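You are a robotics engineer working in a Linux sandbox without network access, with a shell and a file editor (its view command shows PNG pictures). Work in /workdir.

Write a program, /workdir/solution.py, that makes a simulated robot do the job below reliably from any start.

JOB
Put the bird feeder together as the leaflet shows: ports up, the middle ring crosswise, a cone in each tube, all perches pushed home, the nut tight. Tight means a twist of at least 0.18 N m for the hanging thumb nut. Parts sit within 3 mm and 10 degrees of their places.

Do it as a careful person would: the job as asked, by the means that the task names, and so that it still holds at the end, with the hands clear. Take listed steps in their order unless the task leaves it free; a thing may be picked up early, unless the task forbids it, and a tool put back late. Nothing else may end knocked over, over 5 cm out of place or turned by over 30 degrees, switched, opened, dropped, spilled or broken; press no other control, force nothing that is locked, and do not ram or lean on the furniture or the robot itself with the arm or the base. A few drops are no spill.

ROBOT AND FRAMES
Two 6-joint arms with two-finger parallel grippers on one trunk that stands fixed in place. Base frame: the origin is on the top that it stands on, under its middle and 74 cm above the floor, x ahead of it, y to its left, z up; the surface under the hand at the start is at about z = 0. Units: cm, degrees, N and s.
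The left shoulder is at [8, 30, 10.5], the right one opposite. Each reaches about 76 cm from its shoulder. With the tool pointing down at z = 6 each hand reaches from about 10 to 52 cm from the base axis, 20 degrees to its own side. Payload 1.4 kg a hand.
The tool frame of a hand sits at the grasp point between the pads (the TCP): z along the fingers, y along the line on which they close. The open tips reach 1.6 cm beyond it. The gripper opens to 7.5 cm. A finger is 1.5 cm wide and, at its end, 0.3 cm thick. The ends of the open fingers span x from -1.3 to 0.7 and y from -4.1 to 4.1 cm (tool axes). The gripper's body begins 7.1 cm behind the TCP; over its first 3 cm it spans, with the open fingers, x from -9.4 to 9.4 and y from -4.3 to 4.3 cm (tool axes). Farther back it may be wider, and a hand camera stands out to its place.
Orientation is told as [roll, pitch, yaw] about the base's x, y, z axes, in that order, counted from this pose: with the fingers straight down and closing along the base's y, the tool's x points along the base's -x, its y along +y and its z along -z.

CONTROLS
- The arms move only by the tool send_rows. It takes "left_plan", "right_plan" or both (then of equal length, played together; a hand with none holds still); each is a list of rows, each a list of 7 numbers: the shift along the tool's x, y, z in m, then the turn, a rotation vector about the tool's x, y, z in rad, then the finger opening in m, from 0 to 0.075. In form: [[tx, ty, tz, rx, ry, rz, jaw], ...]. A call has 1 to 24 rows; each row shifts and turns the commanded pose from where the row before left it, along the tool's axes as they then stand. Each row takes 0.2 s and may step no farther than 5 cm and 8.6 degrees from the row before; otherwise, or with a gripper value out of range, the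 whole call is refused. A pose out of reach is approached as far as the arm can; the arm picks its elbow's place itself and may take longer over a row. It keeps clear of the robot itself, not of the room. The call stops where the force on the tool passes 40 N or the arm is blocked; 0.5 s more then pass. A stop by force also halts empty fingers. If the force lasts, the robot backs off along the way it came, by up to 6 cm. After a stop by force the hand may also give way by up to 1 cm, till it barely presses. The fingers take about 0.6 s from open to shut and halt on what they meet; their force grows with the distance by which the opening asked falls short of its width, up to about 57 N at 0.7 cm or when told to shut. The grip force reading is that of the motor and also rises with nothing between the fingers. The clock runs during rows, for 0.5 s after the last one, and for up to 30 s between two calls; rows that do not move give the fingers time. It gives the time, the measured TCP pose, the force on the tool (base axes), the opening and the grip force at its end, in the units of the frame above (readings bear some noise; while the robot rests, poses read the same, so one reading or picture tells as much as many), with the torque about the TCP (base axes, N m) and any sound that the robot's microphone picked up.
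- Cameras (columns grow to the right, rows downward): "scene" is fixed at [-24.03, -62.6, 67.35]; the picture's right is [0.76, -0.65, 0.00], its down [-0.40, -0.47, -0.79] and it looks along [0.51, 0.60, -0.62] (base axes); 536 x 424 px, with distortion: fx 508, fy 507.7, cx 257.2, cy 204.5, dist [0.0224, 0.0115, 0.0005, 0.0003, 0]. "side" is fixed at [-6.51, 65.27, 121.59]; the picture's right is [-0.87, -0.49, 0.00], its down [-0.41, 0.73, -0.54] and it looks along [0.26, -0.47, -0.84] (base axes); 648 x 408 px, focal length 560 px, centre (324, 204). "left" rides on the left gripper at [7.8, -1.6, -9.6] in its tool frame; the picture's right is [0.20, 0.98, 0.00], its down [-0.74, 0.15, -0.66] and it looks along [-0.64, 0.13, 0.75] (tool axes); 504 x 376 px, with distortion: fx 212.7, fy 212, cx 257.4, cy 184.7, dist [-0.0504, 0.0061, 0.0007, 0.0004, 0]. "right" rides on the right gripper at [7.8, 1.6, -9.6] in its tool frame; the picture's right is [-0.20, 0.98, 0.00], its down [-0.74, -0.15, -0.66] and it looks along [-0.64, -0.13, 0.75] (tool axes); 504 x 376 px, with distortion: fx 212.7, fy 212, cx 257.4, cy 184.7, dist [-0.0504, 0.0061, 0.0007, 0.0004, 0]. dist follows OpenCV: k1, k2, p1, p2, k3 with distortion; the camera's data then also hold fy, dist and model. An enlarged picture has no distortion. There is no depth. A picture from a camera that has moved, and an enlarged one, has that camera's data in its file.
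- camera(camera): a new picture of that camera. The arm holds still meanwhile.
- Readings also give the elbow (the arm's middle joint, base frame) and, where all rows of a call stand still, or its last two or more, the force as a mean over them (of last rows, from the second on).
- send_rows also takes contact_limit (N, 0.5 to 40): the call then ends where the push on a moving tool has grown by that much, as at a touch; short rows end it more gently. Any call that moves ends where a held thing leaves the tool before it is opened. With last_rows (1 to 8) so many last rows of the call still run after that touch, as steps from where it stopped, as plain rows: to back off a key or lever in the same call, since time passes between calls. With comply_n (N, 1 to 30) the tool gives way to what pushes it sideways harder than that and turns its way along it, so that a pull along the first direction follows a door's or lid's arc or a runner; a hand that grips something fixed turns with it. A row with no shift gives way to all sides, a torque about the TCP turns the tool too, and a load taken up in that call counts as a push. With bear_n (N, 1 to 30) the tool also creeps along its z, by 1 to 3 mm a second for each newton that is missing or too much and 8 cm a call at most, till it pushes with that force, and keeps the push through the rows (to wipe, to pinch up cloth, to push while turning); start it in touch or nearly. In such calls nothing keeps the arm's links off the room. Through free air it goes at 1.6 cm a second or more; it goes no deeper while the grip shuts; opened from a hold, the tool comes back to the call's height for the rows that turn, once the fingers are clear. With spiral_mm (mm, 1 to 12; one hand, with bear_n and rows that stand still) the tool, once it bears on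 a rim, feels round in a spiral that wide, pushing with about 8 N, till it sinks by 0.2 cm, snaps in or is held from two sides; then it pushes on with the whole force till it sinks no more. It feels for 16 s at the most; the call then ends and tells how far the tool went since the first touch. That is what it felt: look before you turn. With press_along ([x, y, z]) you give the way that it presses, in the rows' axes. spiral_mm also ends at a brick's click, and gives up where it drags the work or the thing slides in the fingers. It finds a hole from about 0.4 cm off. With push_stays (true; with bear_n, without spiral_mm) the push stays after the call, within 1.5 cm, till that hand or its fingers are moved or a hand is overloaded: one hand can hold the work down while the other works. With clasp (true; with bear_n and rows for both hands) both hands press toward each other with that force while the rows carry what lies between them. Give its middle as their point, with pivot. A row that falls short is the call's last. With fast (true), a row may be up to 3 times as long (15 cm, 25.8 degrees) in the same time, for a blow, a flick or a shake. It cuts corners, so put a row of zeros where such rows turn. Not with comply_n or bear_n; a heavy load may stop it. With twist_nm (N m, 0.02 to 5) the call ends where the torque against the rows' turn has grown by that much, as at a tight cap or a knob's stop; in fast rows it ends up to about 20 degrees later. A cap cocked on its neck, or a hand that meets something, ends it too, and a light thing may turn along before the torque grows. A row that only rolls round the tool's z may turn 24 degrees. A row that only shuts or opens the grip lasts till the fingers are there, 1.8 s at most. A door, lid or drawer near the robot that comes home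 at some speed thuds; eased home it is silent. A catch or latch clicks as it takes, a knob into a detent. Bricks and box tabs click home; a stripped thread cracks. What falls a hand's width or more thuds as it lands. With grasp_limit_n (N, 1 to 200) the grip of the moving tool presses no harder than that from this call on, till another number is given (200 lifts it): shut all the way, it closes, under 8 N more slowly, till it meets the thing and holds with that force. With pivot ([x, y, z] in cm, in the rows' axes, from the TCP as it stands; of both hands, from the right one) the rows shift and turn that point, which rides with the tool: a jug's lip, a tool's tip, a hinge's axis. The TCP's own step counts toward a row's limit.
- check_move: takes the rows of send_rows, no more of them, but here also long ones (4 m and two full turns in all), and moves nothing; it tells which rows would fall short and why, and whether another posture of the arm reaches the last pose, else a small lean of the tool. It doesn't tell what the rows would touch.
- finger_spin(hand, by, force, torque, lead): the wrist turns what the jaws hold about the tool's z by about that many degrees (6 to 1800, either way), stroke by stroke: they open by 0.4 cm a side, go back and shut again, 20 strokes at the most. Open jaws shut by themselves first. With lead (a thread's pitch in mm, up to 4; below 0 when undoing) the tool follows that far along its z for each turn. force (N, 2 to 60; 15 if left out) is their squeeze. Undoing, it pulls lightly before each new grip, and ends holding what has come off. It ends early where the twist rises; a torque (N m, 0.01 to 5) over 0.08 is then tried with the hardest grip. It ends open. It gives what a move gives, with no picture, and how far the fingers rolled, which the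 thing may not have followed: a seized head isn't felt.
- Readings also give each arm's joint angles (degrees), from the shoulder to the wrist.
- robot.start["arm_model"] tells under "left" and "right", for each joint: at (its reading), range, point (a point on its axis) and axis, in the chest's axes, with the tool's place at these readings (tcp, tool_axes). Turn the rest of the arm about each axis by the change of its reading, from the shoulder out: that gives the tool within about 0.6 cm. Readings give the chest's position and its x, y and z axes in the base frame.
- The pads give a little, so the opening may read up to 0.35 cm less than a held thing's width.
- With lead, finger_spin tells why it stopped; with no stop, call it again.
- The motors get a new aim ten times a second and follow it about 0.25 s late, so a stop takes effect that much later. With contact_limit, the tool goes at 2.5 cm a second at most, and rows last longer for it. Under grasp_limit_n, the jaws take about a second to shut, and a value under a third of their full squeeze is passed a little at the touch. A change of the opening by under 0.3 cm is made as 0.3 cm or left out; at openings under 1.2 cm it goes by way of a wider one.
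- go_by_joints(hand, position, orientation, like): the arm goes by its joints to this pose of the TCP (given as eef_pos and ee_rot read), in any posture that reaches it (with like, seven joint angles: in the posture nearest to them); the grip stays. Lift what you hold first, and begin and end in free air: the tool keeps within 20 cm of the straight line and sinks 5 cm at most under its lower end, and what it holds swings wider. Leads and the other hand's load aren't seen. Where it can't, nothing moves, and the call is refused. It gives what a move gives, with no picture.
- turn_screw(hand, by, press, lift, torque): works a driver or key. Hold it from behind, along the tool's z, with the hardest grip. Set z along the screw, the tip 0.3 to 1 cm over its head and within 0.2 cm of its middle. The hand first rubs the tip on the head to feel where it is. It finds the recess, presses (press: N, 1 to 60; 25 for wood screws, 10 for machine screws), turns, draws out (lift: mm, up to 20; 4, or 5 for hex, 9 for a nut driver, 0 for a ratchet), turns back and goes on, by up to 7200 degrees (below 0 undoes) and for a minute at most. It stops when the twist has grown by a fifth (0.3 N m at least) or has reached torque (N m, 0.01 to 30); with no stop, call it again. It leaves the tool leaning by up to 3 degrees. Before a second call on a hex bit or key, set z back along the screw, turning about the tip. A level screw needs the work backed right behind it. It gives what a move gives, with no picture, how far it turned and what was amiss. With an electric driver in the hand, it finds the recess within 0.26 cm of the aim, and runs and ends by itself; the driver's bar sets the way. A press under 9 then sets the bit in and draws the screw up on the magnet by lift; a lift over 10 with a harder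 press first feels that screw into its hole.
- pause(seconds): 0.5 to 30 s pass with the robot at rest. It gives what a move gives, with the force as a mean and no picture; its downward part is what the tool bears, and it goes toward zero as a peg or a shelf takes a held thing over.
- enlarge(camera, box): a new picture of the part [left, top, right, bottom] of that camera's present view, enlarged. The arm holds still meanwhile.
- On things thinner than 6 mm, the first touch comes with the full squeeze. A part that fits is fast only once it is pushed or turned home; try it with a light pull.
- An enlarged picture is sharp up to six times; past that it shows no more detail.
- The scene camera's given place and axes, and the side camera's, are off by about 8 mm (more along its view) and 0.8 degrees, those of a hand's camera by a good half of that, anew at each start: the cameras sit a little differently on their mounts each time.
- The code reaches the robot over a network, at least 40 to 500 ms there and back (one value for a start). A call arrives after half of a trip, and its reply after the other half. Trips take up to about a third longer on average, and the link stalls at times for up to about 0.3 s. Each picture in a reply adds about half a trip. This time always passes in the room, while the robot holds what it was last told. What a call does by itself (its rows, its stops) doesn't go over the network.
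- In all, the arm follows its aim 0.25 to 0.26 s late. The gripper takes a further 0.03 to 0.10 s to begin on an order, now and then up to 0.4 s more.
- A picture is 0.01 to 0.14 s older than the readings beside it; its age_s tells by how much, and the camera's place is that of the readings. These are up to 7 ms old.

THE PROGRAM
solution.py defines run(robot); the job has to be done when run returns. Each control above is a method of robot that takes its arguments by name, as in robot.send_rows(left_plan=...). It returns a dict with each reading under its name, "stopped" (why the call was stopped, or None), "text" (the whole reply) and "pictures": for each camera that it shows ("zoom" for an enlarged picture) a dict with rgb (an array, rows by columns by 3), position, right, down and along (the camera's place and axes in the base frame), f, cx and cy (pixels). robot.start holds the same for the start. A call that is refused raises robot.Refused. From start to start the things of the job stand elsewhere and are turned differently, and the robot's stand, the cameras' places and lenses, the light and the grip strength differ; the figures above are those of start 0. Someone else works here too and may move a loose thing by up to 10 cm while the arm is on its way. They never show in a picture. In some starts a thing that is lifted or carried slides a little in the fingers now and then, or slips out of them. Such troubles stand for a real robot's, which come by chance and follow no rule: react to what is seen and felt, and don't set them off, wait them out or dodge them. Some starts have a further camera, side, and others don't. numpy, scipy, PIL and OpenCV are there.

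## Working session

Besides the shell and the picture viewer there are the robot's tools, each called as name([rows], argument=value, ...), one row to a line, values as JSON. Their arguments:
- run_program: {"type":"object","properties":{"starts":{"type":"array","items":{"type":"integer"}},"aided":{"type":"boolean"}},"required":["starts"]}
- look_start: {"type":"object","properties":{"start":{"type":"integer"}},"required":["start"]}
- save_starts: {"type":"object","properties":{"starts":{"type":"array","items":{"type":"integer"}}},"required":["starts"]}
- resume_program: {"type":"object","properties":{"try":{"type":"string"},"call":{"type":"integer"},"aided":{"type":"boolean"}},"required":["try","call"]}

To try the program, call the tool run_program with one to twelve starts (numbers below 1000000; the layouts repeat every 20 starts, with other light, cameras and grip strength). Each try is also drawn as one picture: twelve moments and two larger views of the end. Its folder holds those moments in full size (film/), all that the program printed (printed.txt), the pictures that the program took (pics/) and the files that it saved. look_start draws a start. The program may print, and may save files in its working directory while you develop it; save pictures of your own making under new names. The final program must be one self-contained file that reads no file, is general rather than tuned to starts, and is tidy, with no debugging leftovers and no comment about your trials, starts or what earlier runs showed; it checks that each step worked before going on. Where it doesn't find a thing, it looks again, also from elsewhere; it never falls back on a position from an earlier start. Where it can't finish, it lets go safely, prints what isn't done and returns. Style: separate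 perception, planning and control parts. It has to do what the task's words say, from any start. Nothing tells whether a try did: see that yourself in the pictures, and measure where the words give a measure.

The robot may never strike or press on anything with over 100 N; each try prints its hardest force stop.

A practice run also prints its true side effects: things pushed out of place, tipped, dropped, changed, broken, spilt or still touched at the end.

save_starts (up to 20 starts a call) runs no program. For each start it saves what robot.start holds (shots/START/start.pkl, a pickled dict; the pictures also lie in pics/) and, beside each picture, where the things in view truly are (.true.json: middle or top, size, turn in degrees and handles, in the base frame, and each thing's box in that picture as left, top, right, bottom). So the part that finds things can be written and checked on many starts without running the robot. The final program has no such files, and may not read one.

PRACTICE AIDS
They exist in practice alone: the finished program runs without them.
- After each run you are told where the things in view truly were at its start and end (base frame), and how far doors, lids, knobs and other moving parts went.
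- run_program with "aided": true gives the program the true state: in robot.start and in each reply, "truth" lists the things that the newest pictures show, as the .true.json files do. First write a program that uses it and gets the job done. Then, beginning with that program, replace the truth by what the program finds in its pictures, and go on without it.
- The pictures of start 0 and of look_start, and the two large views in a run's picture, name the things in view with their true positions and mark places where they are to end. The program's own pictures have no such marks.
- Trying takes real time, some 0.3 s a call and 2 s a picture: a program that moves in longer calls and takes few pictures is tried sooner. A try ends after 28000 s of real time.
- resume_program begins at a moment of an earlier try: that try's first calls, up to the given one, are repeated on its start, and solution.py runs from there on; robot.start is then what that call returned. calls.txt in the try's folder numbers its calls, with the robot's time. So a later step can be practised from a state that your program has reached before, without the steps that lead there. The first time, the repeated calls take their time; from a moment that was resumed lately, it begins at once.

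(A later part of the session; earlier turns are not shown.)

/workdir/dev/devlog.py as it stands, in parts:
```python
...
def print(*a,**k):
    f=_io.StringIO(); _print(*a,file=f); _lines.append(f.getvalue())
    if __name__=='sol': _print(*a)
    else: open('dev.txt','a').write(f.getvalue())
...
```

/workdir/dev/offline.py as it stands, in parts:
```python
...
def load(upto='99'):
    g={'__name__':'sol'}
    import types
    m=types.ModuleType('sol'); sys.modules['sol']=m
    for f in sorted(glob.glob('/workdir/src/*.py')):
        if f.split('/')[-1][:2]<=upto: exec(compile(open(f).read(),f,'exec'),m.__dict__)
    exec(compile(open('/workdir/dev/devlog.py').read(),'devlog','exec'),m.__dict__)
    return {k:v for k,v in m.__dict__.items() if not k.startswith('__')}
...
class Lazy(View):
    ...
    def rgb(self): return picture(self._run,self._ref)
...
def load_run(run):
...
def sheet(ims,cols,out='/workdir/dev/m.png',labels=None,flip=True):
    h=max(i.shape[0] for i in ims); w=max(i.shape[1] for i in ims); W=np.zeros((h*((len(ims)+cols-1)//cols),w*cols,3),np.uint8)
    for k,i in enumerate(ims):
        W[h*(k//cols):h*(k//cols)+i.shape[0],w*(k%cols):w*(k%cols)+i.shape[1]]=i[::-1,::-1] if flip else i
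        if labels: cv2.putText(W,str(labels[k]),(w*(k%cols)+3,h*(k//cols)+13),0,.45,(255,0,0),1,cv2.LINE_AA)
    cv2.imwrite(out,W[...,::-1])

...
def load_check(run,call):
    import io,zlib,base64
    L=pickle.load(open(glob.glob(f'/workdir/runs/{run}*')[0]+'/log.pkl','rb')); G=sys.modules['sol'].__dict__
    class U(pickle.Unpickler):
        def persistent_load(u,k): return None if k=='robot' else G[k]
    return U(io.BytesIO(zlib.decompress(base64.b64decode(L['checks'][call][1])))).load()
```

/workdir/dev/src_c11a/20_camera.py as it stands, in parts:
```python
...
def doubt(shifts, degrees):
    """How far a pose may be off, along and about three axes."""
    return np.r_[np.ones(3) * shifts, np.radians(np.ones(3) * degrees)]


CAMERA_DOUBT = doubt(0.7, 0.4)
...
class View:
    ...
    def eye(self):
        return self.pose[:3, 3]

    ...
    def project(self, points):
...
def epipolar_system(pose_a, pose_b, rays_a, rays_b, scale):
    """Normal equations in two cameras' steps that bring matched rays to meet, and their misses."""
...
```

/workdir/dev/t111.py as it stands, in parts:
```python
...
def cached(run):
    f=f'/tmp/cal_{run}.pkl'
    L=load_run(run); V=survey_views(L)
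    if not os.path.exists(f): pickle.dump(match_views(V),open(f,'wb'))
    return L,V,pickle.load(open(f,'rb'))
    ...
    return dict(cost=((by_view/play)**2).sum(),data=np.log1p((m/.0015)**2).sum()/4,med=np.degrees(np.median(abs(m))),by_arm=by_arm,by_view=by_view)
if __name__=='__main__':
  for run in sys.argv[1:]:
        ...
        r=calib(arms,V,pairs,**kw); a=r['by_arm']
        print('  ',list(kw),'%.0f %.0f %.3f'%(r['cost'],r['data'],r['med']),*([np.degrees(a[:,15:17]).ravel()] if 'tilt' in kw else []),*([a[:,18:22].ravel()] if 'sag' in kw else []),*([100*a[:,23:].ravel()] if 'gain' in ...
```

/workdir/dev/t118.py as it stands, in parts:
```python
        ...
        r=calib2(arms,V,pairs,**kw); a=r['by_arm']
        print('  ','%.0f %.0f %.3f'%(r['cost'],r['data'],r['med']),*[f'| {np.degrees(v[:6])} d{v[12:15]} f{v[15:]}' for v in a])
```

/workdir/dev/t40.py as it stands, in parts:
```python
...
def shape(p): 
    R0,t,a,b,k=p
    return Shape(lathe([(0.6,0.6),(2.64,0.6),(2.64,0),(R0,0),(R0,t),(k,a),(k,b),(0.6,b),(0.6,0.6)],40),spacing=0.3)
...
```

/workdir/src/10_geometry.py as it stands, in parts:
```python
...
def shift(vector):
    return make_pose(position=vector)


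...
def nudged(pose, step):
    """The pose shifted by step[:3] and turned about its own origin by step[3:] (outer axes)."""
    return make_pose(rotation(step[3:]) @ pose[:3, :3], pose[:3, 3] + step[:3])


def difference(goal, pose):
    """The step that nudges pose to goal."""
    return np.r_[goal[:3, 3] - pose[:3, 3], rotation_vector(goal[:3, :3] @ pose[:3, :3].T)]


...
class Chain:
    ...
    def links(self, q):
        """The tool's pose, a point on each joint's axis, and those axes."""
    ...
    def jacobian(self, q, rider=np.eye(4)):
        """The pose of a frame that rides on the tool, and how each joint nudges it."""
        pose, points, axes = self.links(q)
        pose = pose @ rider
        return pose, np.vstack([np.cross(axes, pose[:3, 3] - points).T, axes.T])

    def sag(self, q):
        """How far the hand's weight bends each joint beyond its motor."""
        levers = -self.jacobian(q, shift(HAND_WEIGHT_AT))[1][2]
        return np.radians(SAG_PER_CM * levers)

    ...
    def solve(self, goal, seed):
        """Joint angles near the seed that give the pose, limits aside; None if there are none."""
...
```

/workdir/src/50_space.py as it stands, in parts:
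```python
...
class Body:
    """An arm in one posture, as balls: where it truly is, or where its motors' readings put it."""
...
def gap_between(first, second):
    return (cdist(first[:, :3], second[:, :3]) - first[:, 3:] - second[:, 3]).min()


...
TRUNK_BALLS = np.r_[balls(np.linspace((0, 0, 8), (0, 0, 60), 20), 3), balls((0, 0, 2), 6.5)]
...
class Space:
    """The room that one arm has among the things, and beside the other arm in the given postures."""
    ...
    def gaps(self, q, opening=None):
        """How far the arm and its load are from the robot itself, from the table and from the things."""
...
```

```bash
cd /workdir/dev; cat > t119.py <<'E'
from t110 import *
for run in sorted(glob.glob('/workdir/runs/03[06]_*'))+sorted(glob.glob('/workdir/runs/029_*')):
    try: L=pickle.load(open(run+'/log.pkl','rb'))
    except Exception: continue
    c=min(k for k,v in L['checks'].items() if v[0]=='step1'); mv={m['call']:m for m in L['moves']}
    V=[v for v in L['views'] if v['call']<c and v['h']!='fixed' and v['call']-1 in mv]
    v=min(V,key=lambda v:v['q'][1]); w=max(V,key=lambda v:abs(v['q'][0]))
    cal=[l for l in open(run+'/dev.txt') if l.startswith('cal')][0]
    print(run[-12:],cal.split('[')[1][:19],v['h'][0],np.degrees(v['q']).round(),w['h'][0],np.degrees(w['q']).round() if w is not v else '')
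E
python3 t119.py | tr -s ' ' | tr -d '.' | sed 's/ 0\([0-9]\)/ .\1/g'
```

```text
030_start106 .07 .01 .02 .02 r [111 -56 123 74 140 53] r 
030_start107 .08 .03 .03 .03 r [ 74 -55 134 41 120 26] r [ 74 -42 132 47 119 18]
030_start109 .08 .02 .03 .02 r [ 81 -60 132 51 128 33] r 
030_start110 .07 .03 .04 .03 r [ 73 -58 131 48 110 0] r [ 89 -43 123 53 133 39]
030_start111 .07 .01 .02 .01 r [ 90 -61 131 58 136 40] r 
030_start113 .05 .02 .02 .01 l [ 36 -58 115 71 103 19] r [ 75 0 105 25 107 5]
030_start115 .05 .03 .03 .02 r [ 96 -60 132 52 130 34] r 
030_start116 .06 .02 .03 .02 r [ 62 -54 137 32 103 -9] r [ 77 -42 131 47 119 17]
030_start118 .07 .03 .04 .03 r [ 99 -61 132 55 133 37] r 
030_start120 .06 .02 .03 .03 r [ 79 -57 133 44 123 28] r 
030_start121 .07 .01 .02 .02 r [ 91 -61 130 61 139 44] r 
030_start122 .06 .02 .02 .02 r [ 80 -43 114 67 123 52] r 
036_start123 .06 .02 .03 .03 r [ 48 -46 122 77 77 29] r [ 80 -41 114 63 121 49]
036_start124 .06 .02 .03 .03 r [ 98 -61 132 54 132 36] r 
036_start125 .14 .05 .08 .06 r [103 -60 131 58 135 39] r 
036_start126 .07 .02 .03 .02 r [ 97 -59 132 53 132 36] r 
036_start127 .06 .03 .04 .03 r [ 63 -56 137 34 105 -9] r [ 78 -43 131 49 120 19]
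036_start128 .06 .02 .03 .02 r [ 99 -61 132 56 133 37] r 
036_start129 .09 .02 .03 .02 r [ 89 -60 131 57 134 38] r 
036_start130 .06 .02 .03 .02 r [ 98 -60 132 55 133 36] r 
036_start131 .05 .01 .01 .01 r [ 90 -60 130 59 137 41] r 
036_start132 .06 .02 .02 .02 r [ 77 -58 133 48 126 31] r 
036_start133 .05 .01 .01 .01 l [ 35 -37 90 82 105 18] r [ 76 1 104 26 107 5]
036_start134 .05 .02 .02 .02 r [ 87 -58 133 47 126 31] r 
029_start101 .05 .02 .02 .02 r [ 81 -59 132 51 129 33] r 
029_start102 .08 .01 .02 .02 r [ 93 -60 142 56 136 60] r [100 -46 121 72 143 58]
029_start103 .06 .02 .03 .02 r [ 99 -60 130 58 135 38] r 
029_start105 .14 .06 .09 .08 r [100 -61 131 57 134 38] r 
/029_start92 .05 .02 .02 .02 r [ 85 -60 132 54 132 35] r 
/029_start93 .06 .02 .03 .02 l [-15 -56 115 75 59 -8] l [ 78 -37 125 84 139 98]
/029_start94 .07 .03 .04 .03 r [ 90 -59 133 49 125 30] r 
/029_start97 .08 .02 .02 .02 r [ 83 -61 132 55 133 36] r 
/029_start98 .07 .04 .05 .04 r [ 93 -60 132 51 128 32] r 
/029_start99 .07 .02 .03 .02 r [ 70 -58 131 47 109 -0] r [ 85 -43 123 52 131 38]
```

```bash
cd /workdir/dev; cat > t120.py <<'E'
from offline import *
L=load_run('036_start125')
for m in L['moves']:
    if 141<=m['call']<=160: d=m['d']; h=m['h']; print(m['call'],h[0],np.degrees(m['q']).round(),m['told'][:3,3],difference(m['aim'],m['told'])/doubt(1,1),d[h+'_force'],d[h+'_wrist_torque'],d['time_s'])
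j=load_check('036_start125',156); a=j.arms[1]; b=Body(a,a.q)
print(Space(a,j.scene).gaps(a.q), gap_between(b.moving,TRUNK_BALLS), a.foot, a.chain.links(a.q)[1])
V=[v for v in L['views'] if 150<v.call<175 and (v.h!='right')]
print([(v.call,v.h) for v in V])
sheet([cv2.resize(v.rgb if v.h=='fixed' else v.rgb[::-1,::-1].copy(),(420,315)) for v in V[:6]],3,labels=[v.call for v in V],flip=False)
E
python3 t120.py | tr -s ' '; ls ../runs/036_start125/film | head -20
```

```text
143 r [ 37. -24. 105. 69. 120. -61.] [ 31.17 -25.48 26.41] [-0.08 0.06 0.22 0.08 -0.57 -0.27] [-0.2, -1.6, -2.8] [-0.02, 0.07, 0.06] 157.3
145 r [ 52. -32. 110. 67. 124. -39.] [ 27.09 -21.89 25.77] [ 0.13 -0.08 0.1 -0.02 -0.19 -0.6 ] [0.7, -2.0, -4.5] [0.07, 0.03, 0.11] 158.9
147 r [ 65. -39. 115. 65. 126. -19.] [ 23.26 -19.18 24.72] [ 0.1 0.04 0.08 0.07 -0.61 -0.75] [1.8, 0.2, 2.5] [-0.08, 0.08, 0.11] 160.5
149 r [ 84. -50. 124. 61. 131. 10.] [ 17.82 -15.88 22.88] [ 0.03 0.02 0.19 0.54 -0.13 -0.9 ] [1.0, 0.6, 2.2] [-0.09, 0.06, 0.08] 162.5
151 r [103. -60. 131. 58. 135. 39.] [ 12.18 -13.51 21.69] [ 0.07 0.08 0.15 0.65 -0.39 -0.93] [0.7, -0.1, 2.1] [-0.07, 0.02, 0.08] 164.7
152 r [103. -60. 131. 58. 135. 39.] [ 12.2 -13.53 21.7 ] [ 0.05 0.1 0.14 0.6 -0.3 -0.83] [-0.2, 0.6, 2.1] [-0.08, 0.03, 0.1] 165.5
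157 l [-25. 1. 100. 73. 69. 33.] [33.18 33.15 16.4 ] [ 0.03 -0.13 -0.02 -0.3 -0.4 -0.51] [-1.8, -1.4, -1.2] [0.1, 0.03, 0.08] 200.8
158 l [ -7. -9. 108. 69. 62. 2.] [29.92 24.73 16.63] [ 0.09 -0. 0.04 -0.2 -0.5 -0.32] [-1.8, 0.4, -2.5] [-0.06, 0.03, 0.02] 203.1
159 l [ 11. -18. 115. 66. 55. -29.] [25.92 18.3 16.49] [ 0.05 -0.07 0.01 -0.3 -0.56 -0.32] [2.6, 0.8, 3.4] [0.06, 0.06, 0.04] 205.3
160 l [ 29. -28. 123. 62. 49. -60.] [20.94 12.56 16.6 ] [ 0.06 -0.07 0.05 -0.64 -0.31 -0.5 ] [1.1, 0.0, 1.6] [0.04, 0.04, 0.09] 207.6
[5. 5. 5.] 8.780166651109825 [ 5.09 -30.64 6.48] [[ 5.09 -30.64 6.48]
 [ 4.47 -28.78 10.59]
 [ 9.66 -51.05 23.8 ]
 [ 3.94 -30.46 37.2 ]
 [ 1.93 -22.37 36.3 ]
 [ 4.54 -21.86 31.72]]
[(154, 'fixed'), (155, 'fixed'), (156, 'fixed'), (161, 'left'), (162, 'left'), (163, 'left'), (165, 'left'), (167, 'left'), (169, 'left'), (171, 'left'), (172, 'left'), (173, 'left')]
00_0s.png
01_81s.png
02_196s.png
03_391s.png
04_768s.png
05_1053s.png
06_1602s.png
07_2194s.png
08_2842s.png
09_3320s.png
10_3876s.png
11_4362s.png
```

View /workdir/dev/m.png

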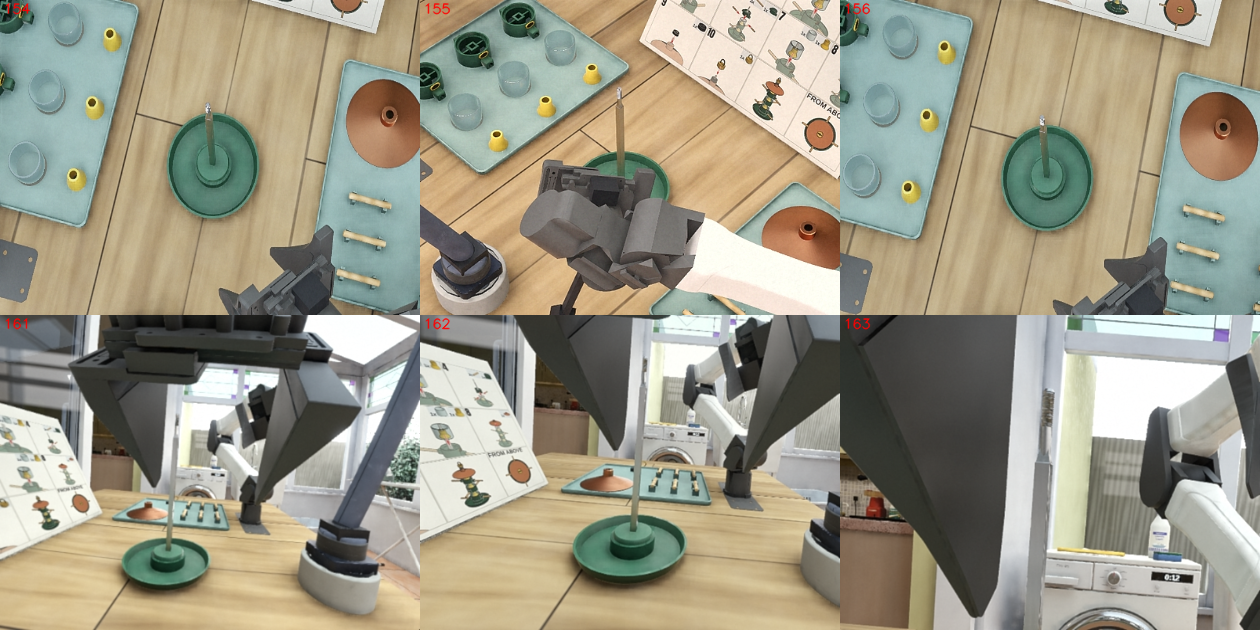

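```bash
cd /workdir/dev; cat > t120.py <<'E'
from offline import *
j=load_check('036_start125',156); a=j.arms[1]; v=j.fixed['scene']
im=cv2.imread('/workdir/runs/036_start125/film/02_196s.png')[...,::-1].copy(); print(im.shape,v.size)
s=2*im.shape[1]/v.size[0]; im=cv2.resize(im,None,fx=2,fy=2)
for d,col in (((0,0,0),(255,0,0)),((-1.7,-.3,0),(0,0,255))):
    q=a.motors.solve(shift(d)@a.told,a.q_told); print(np.degrees(q))
    T,P,_=a.motors.links(q+np.radians([.3,.2,.1,-4.7,-.6,2.5])); P=np.r_[P,[T[:3,3]]]+np.subtract((-1.7,-.3,0),d)+(.9,.36,0)
    cv2.polylines(im,[np.int32(v.project(P)*s)],False,col,2)
cv2.imwrite('m.png',im[300:,300:,::-1])
E
python3 t120.py | tr -s ' '
```

```text
(400, 640, 3) [536 424]
[103.06 -60.24 130.61 57.93 134.88 39.49]
[118.99 -55.38 127.47 70.08 146.22 57.31]
```

View /workdir/dev/m.png

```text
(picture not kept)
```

```bash
cd /workdir/dev; sed -i 's/s=2\*im.shape\[1\]\/v.size\[0\]/s=2*400\/424/; s/v.project(P)\*s)/v.project(P)*s+(640-536*400\/424,0))/' t120.py; python3 t120.py | tr -s ' '
```

```text
(400, 640, 3) [536 424]
[103.06 -60.24 130.61 57.93 134.88 39.49]
[118.99 -55.38 127.47 70.08 146.22 57.31]
```

View /workdir/dev/m.png

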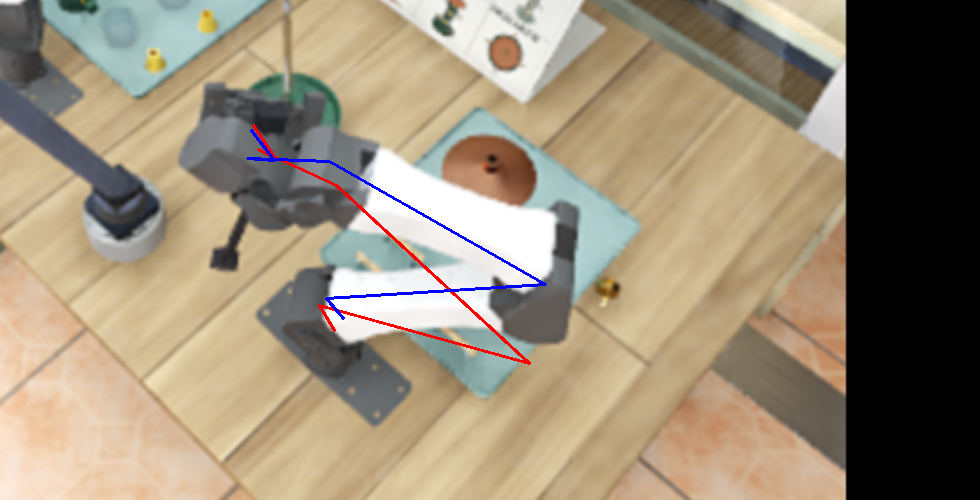

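```bash
cd /workdir/dev; cat > t121.py <<'E'
"calibration with the shift taken up by the joints"
from t111 import *
def calib3(arms,views,pairs,mode,foot=1e-4,dz=.4,damp=0):
    N=18
    arm_doubt=np.r_[np.radians([2,1,1,4,4,4]),CAMERA_DOUBT,1.5,1.5,dz,np.ones(3)*foot]
    play=np.radians([0.1,0.05,0.05,0.05,0.1,0.1])
    stiffness=np.r_[np.tile(arm_doubt,2),np.tile(play,len(views))]**-2
    values=np.zeros(len(stiffness)); by_arm,by_view=values[:2*N].reshape(-1,N),values[2*N:].reshape(-1,6)
    for scale in np.r_[np.geomspace(0.05,0.0015,12),[0.0015]*12]:
        poses,cr=[],np.zeros((len(views),6,len(values)))
        for i,view in enumerate(views):
            k=[a.name for a in arms].index(view.hand); v=by_arm[k]
            chain,mount=arms[k].motors,nudged(arms[k].mount,v[6:12])
            q=view.q+v[:6]+chain.sag(view.q)+by_view[i]
            if mode=='foot':
                pose,bj=chain.jacobian(q,mount); pose=shift(v[12:15])@pose; bd=np.eye(6,3)
            else:
                at=view.q if mode=='told' else q
                for _ in range(8 if mode=='true' else 1):
                    G=np.linalg.solve(chain.jacobian(at)[1],np.eye(6,3)); at=q+G@v[12:15]
                pose,bj=chain.jacobian(q+G@v[12:15],mount); bd=bj@G
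            poses.append(shift(v[15:])@pose)
            bm=np.kron(np.eye(2),pose[:3,:3]@mount[:3,:3].T)
            cr[i,:,N*k:N*k+N]=np.c_[bj,bm,bd,np.eye(6,3)]; cr[i,:,2*N+6*i:][:,:6]=bj
        C,sl,misses=np.zeros((6*len(views),)*2),np.zeros(6*len(views)),[]
        for i,j,rays in pairs:
            b,p,m=epipolar_system(poses[i],poses[j],*rays,scale); pl=np.r_[6*i:6*i+6,6*j:6*j+6]; C[np.ix_(pl,pl)]+=b; sl[pl]+=p; misses.append(m)
        cr=cr.reshape(-1,len(values)); values-=np.linalg.solve(cr.T@C@cr+np.diag(stiffness),cr.T@sl+stiffness*values)
    m=np.concatenate(misses)
    return dict(cost=((by_view/play)**2).sum(),data=np.log1p((m/.0015)**2).sum()/4,med=np.degrees(np.median(abs(m))),by_arm=by_arm,by_view=by_view,poses=poses)
if __name__=='__main__':
  for run in sys.argv[2:]:
    L,V,pairs=cached(run); arms=list(L['arms'].values()); print(run,len(V))
    for mode in sys.argv[1].split(','):
        r=calib3(arms,V,pairs,mode); a=r['by_arm']
        print('  ',mode,'%.0f %.0f %.3f'%(r['cost'],r['data'],r['med']),*[f'| {np.degrees(v[:6])} d{v[12:15]}' for v in a])
E
python3 t121.py foot,told,offs,true 036_start125 029_start105 029_start98 036_start127 | tr -s ' '
```

```text
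036_start125 30
 foot 263 1998 0.039 | [-0.69 0.3 0.23 -0.8 -0.49 1.59] d[ 0.71 0.51 -0.74] | [ 1.22 0.86 0.53 -5.55 0.15 2.12] d[-0.71 -0.51 0.74]
 told 31 1903 0.033 | [-0.09 0.25 -0.21 -0.2 -0.13 1.54] d[-0.53 0.63 0.04] | [ 0.3 -0.25 -0.09 -4.08 -0.47 1.69] d[-1.99 0.07 0.22]
 offs 30 1909 0.034 | [-0.26 0.13 -0.26 -0.07 0.01 1.52] d[-0.74 1.08 0.06] | [ 0.67 -0.6 0.17 -4.3 -0.71 1.76] d[-1.96 0.51 0.03]
 true 397 2117 0.044 | [-0.7 0.34 0.47 -1.07 -0.58 1.62] d[ 0.83 0.48 -0.98] | [ 1.16 1.55 0.25 -5.51 0.43 2.3 ] d[-0.83 -0.48 0.98]
029_start105 30
 foot 311 1748 0.049 | [-1.62 0.54 -0.14 -0.52 -0.4 1.99] d[ 0.1 0.48 -0.83] | [ 1.8 0.73 2.53 -7.59 -0.24 2.45] d[-0.1 -0.48 0.83]
 told 46 1642 0.041 | [-0.14 0.59 -0.79 0.17 -0.25 1.97] d[-0.56 0.08 -0.1 ] | [ 0.51 0.11 0.21 -4.63 -0.73 2.48] d[-1.85 -0.67 0.1 ]
 offs 58 1648 0.042 | [-0.14 0.65 -0.91 0.28 -0.18 1.98] d[-0.49 0.05 0.04] | [ 0.68 -0.12 0.81 -5.34 -0.79 2.5 ] d[-1.72 -0.81 -0. ]
 true 314 1755 0.049 | [-1.64 0.56 -0.19 -0.48 -0.41 1.99] d[ 0.09 0.49 -0.84] | [ 1.8 0.74 2.55 -7.59 -0.24 2.45] d[-0.09 -0.49 0.84]
029_start98 30
 foot 101 1986 0.038 | [-2.01 0.02 -0.09 -2.09 -2.55 0.57] d[-0.22 -0.22 -0.33] | [ 1.37 0.25 -0.03 -3.58 2.35 -4.04] d[0.22 0.22 0.33]
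 told 37 1960 0.036 | [-0.08 0.03 -0.27 -1.78 -2.4 0.53] d[-0.21 0.23 0.01] | [-0.37 -0.18 -0.52 -2.39 2.27 -4.03] d[-1.41 0.83 0.1 ]
 offs 38 1964 0.036 | [-0.6 0.01 -0.28 -1.79 -2.41 0.52] d[-0.76 0.72 0.07] | [ 0.07 -0.38 -0.3 -2.7 2.15 -4.11] d[-1.41 1.43 0.1 ]
 true 103 1987 0.038 | [-2.02 0.03 -0.11 -2.08 -2.55 0.57] d[-0.22 -0.21 -0.33] | [ 1.37 0.25 -0.04 -3.57 2.34 -4.04] d[0.22 0.21 0.33]
036_start127 30
 foot 57 1868 0.038 | [ 0.49 0.63 -0.63 3.28 1.14 2.95] d[-0.55 0.05 0.22] | [ 0.3 0.39 -0.3 6.44 0.56 -4.08] d[ 0.55 -0.05 -0.22]
 told 50 1860 0.038 | [ 0.44 0.64 -0.45 3.12 1.15 2.94] d[ 0.33 0.17 -0.06] | [ 0.05 0.95 -0.97 7.12 0.66 -4.09] d[ 1.28 0.3 -0.12]
 offs 45 1870 0.038 | [ 0.91 0.66 -0.7 3.34 1.16 2.96] d[-0.01 -0.64 0.29] | [ 0.19 0.29 -0.31 6.57 0.48 -4.06] d[ 0.91 -0.99 -0.31]
 true 58 1867 0.038 | [ 0.48 0.62 -0.63 3.29 1.14 2.95] d[-0.54 0.05 0.2 ] | [ 0.3 0.43 -0.37 6.5 0.58 -4.06] d[ 0.54 -0.05 -0.2 ]
```

```bash
cd /workdir; ls; wc -l src/*.py
```

```text
__pycache__
dev
pics
runs
shots
solution.py
src
start0
    18 src/00_head.py
   170 src/10_geometry.py
    93 src/15_shapes.py
   292 src/17_parts.py
   215 src/20_camera.py
   147 src/30_fit.py
   378 src/40_find.py
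   170 src/50_space.py
   319 src/55_plan.py
   282 src/60_arm.py
   342 src/70_work.py
   432 src/80_job.py
  2858 total
```

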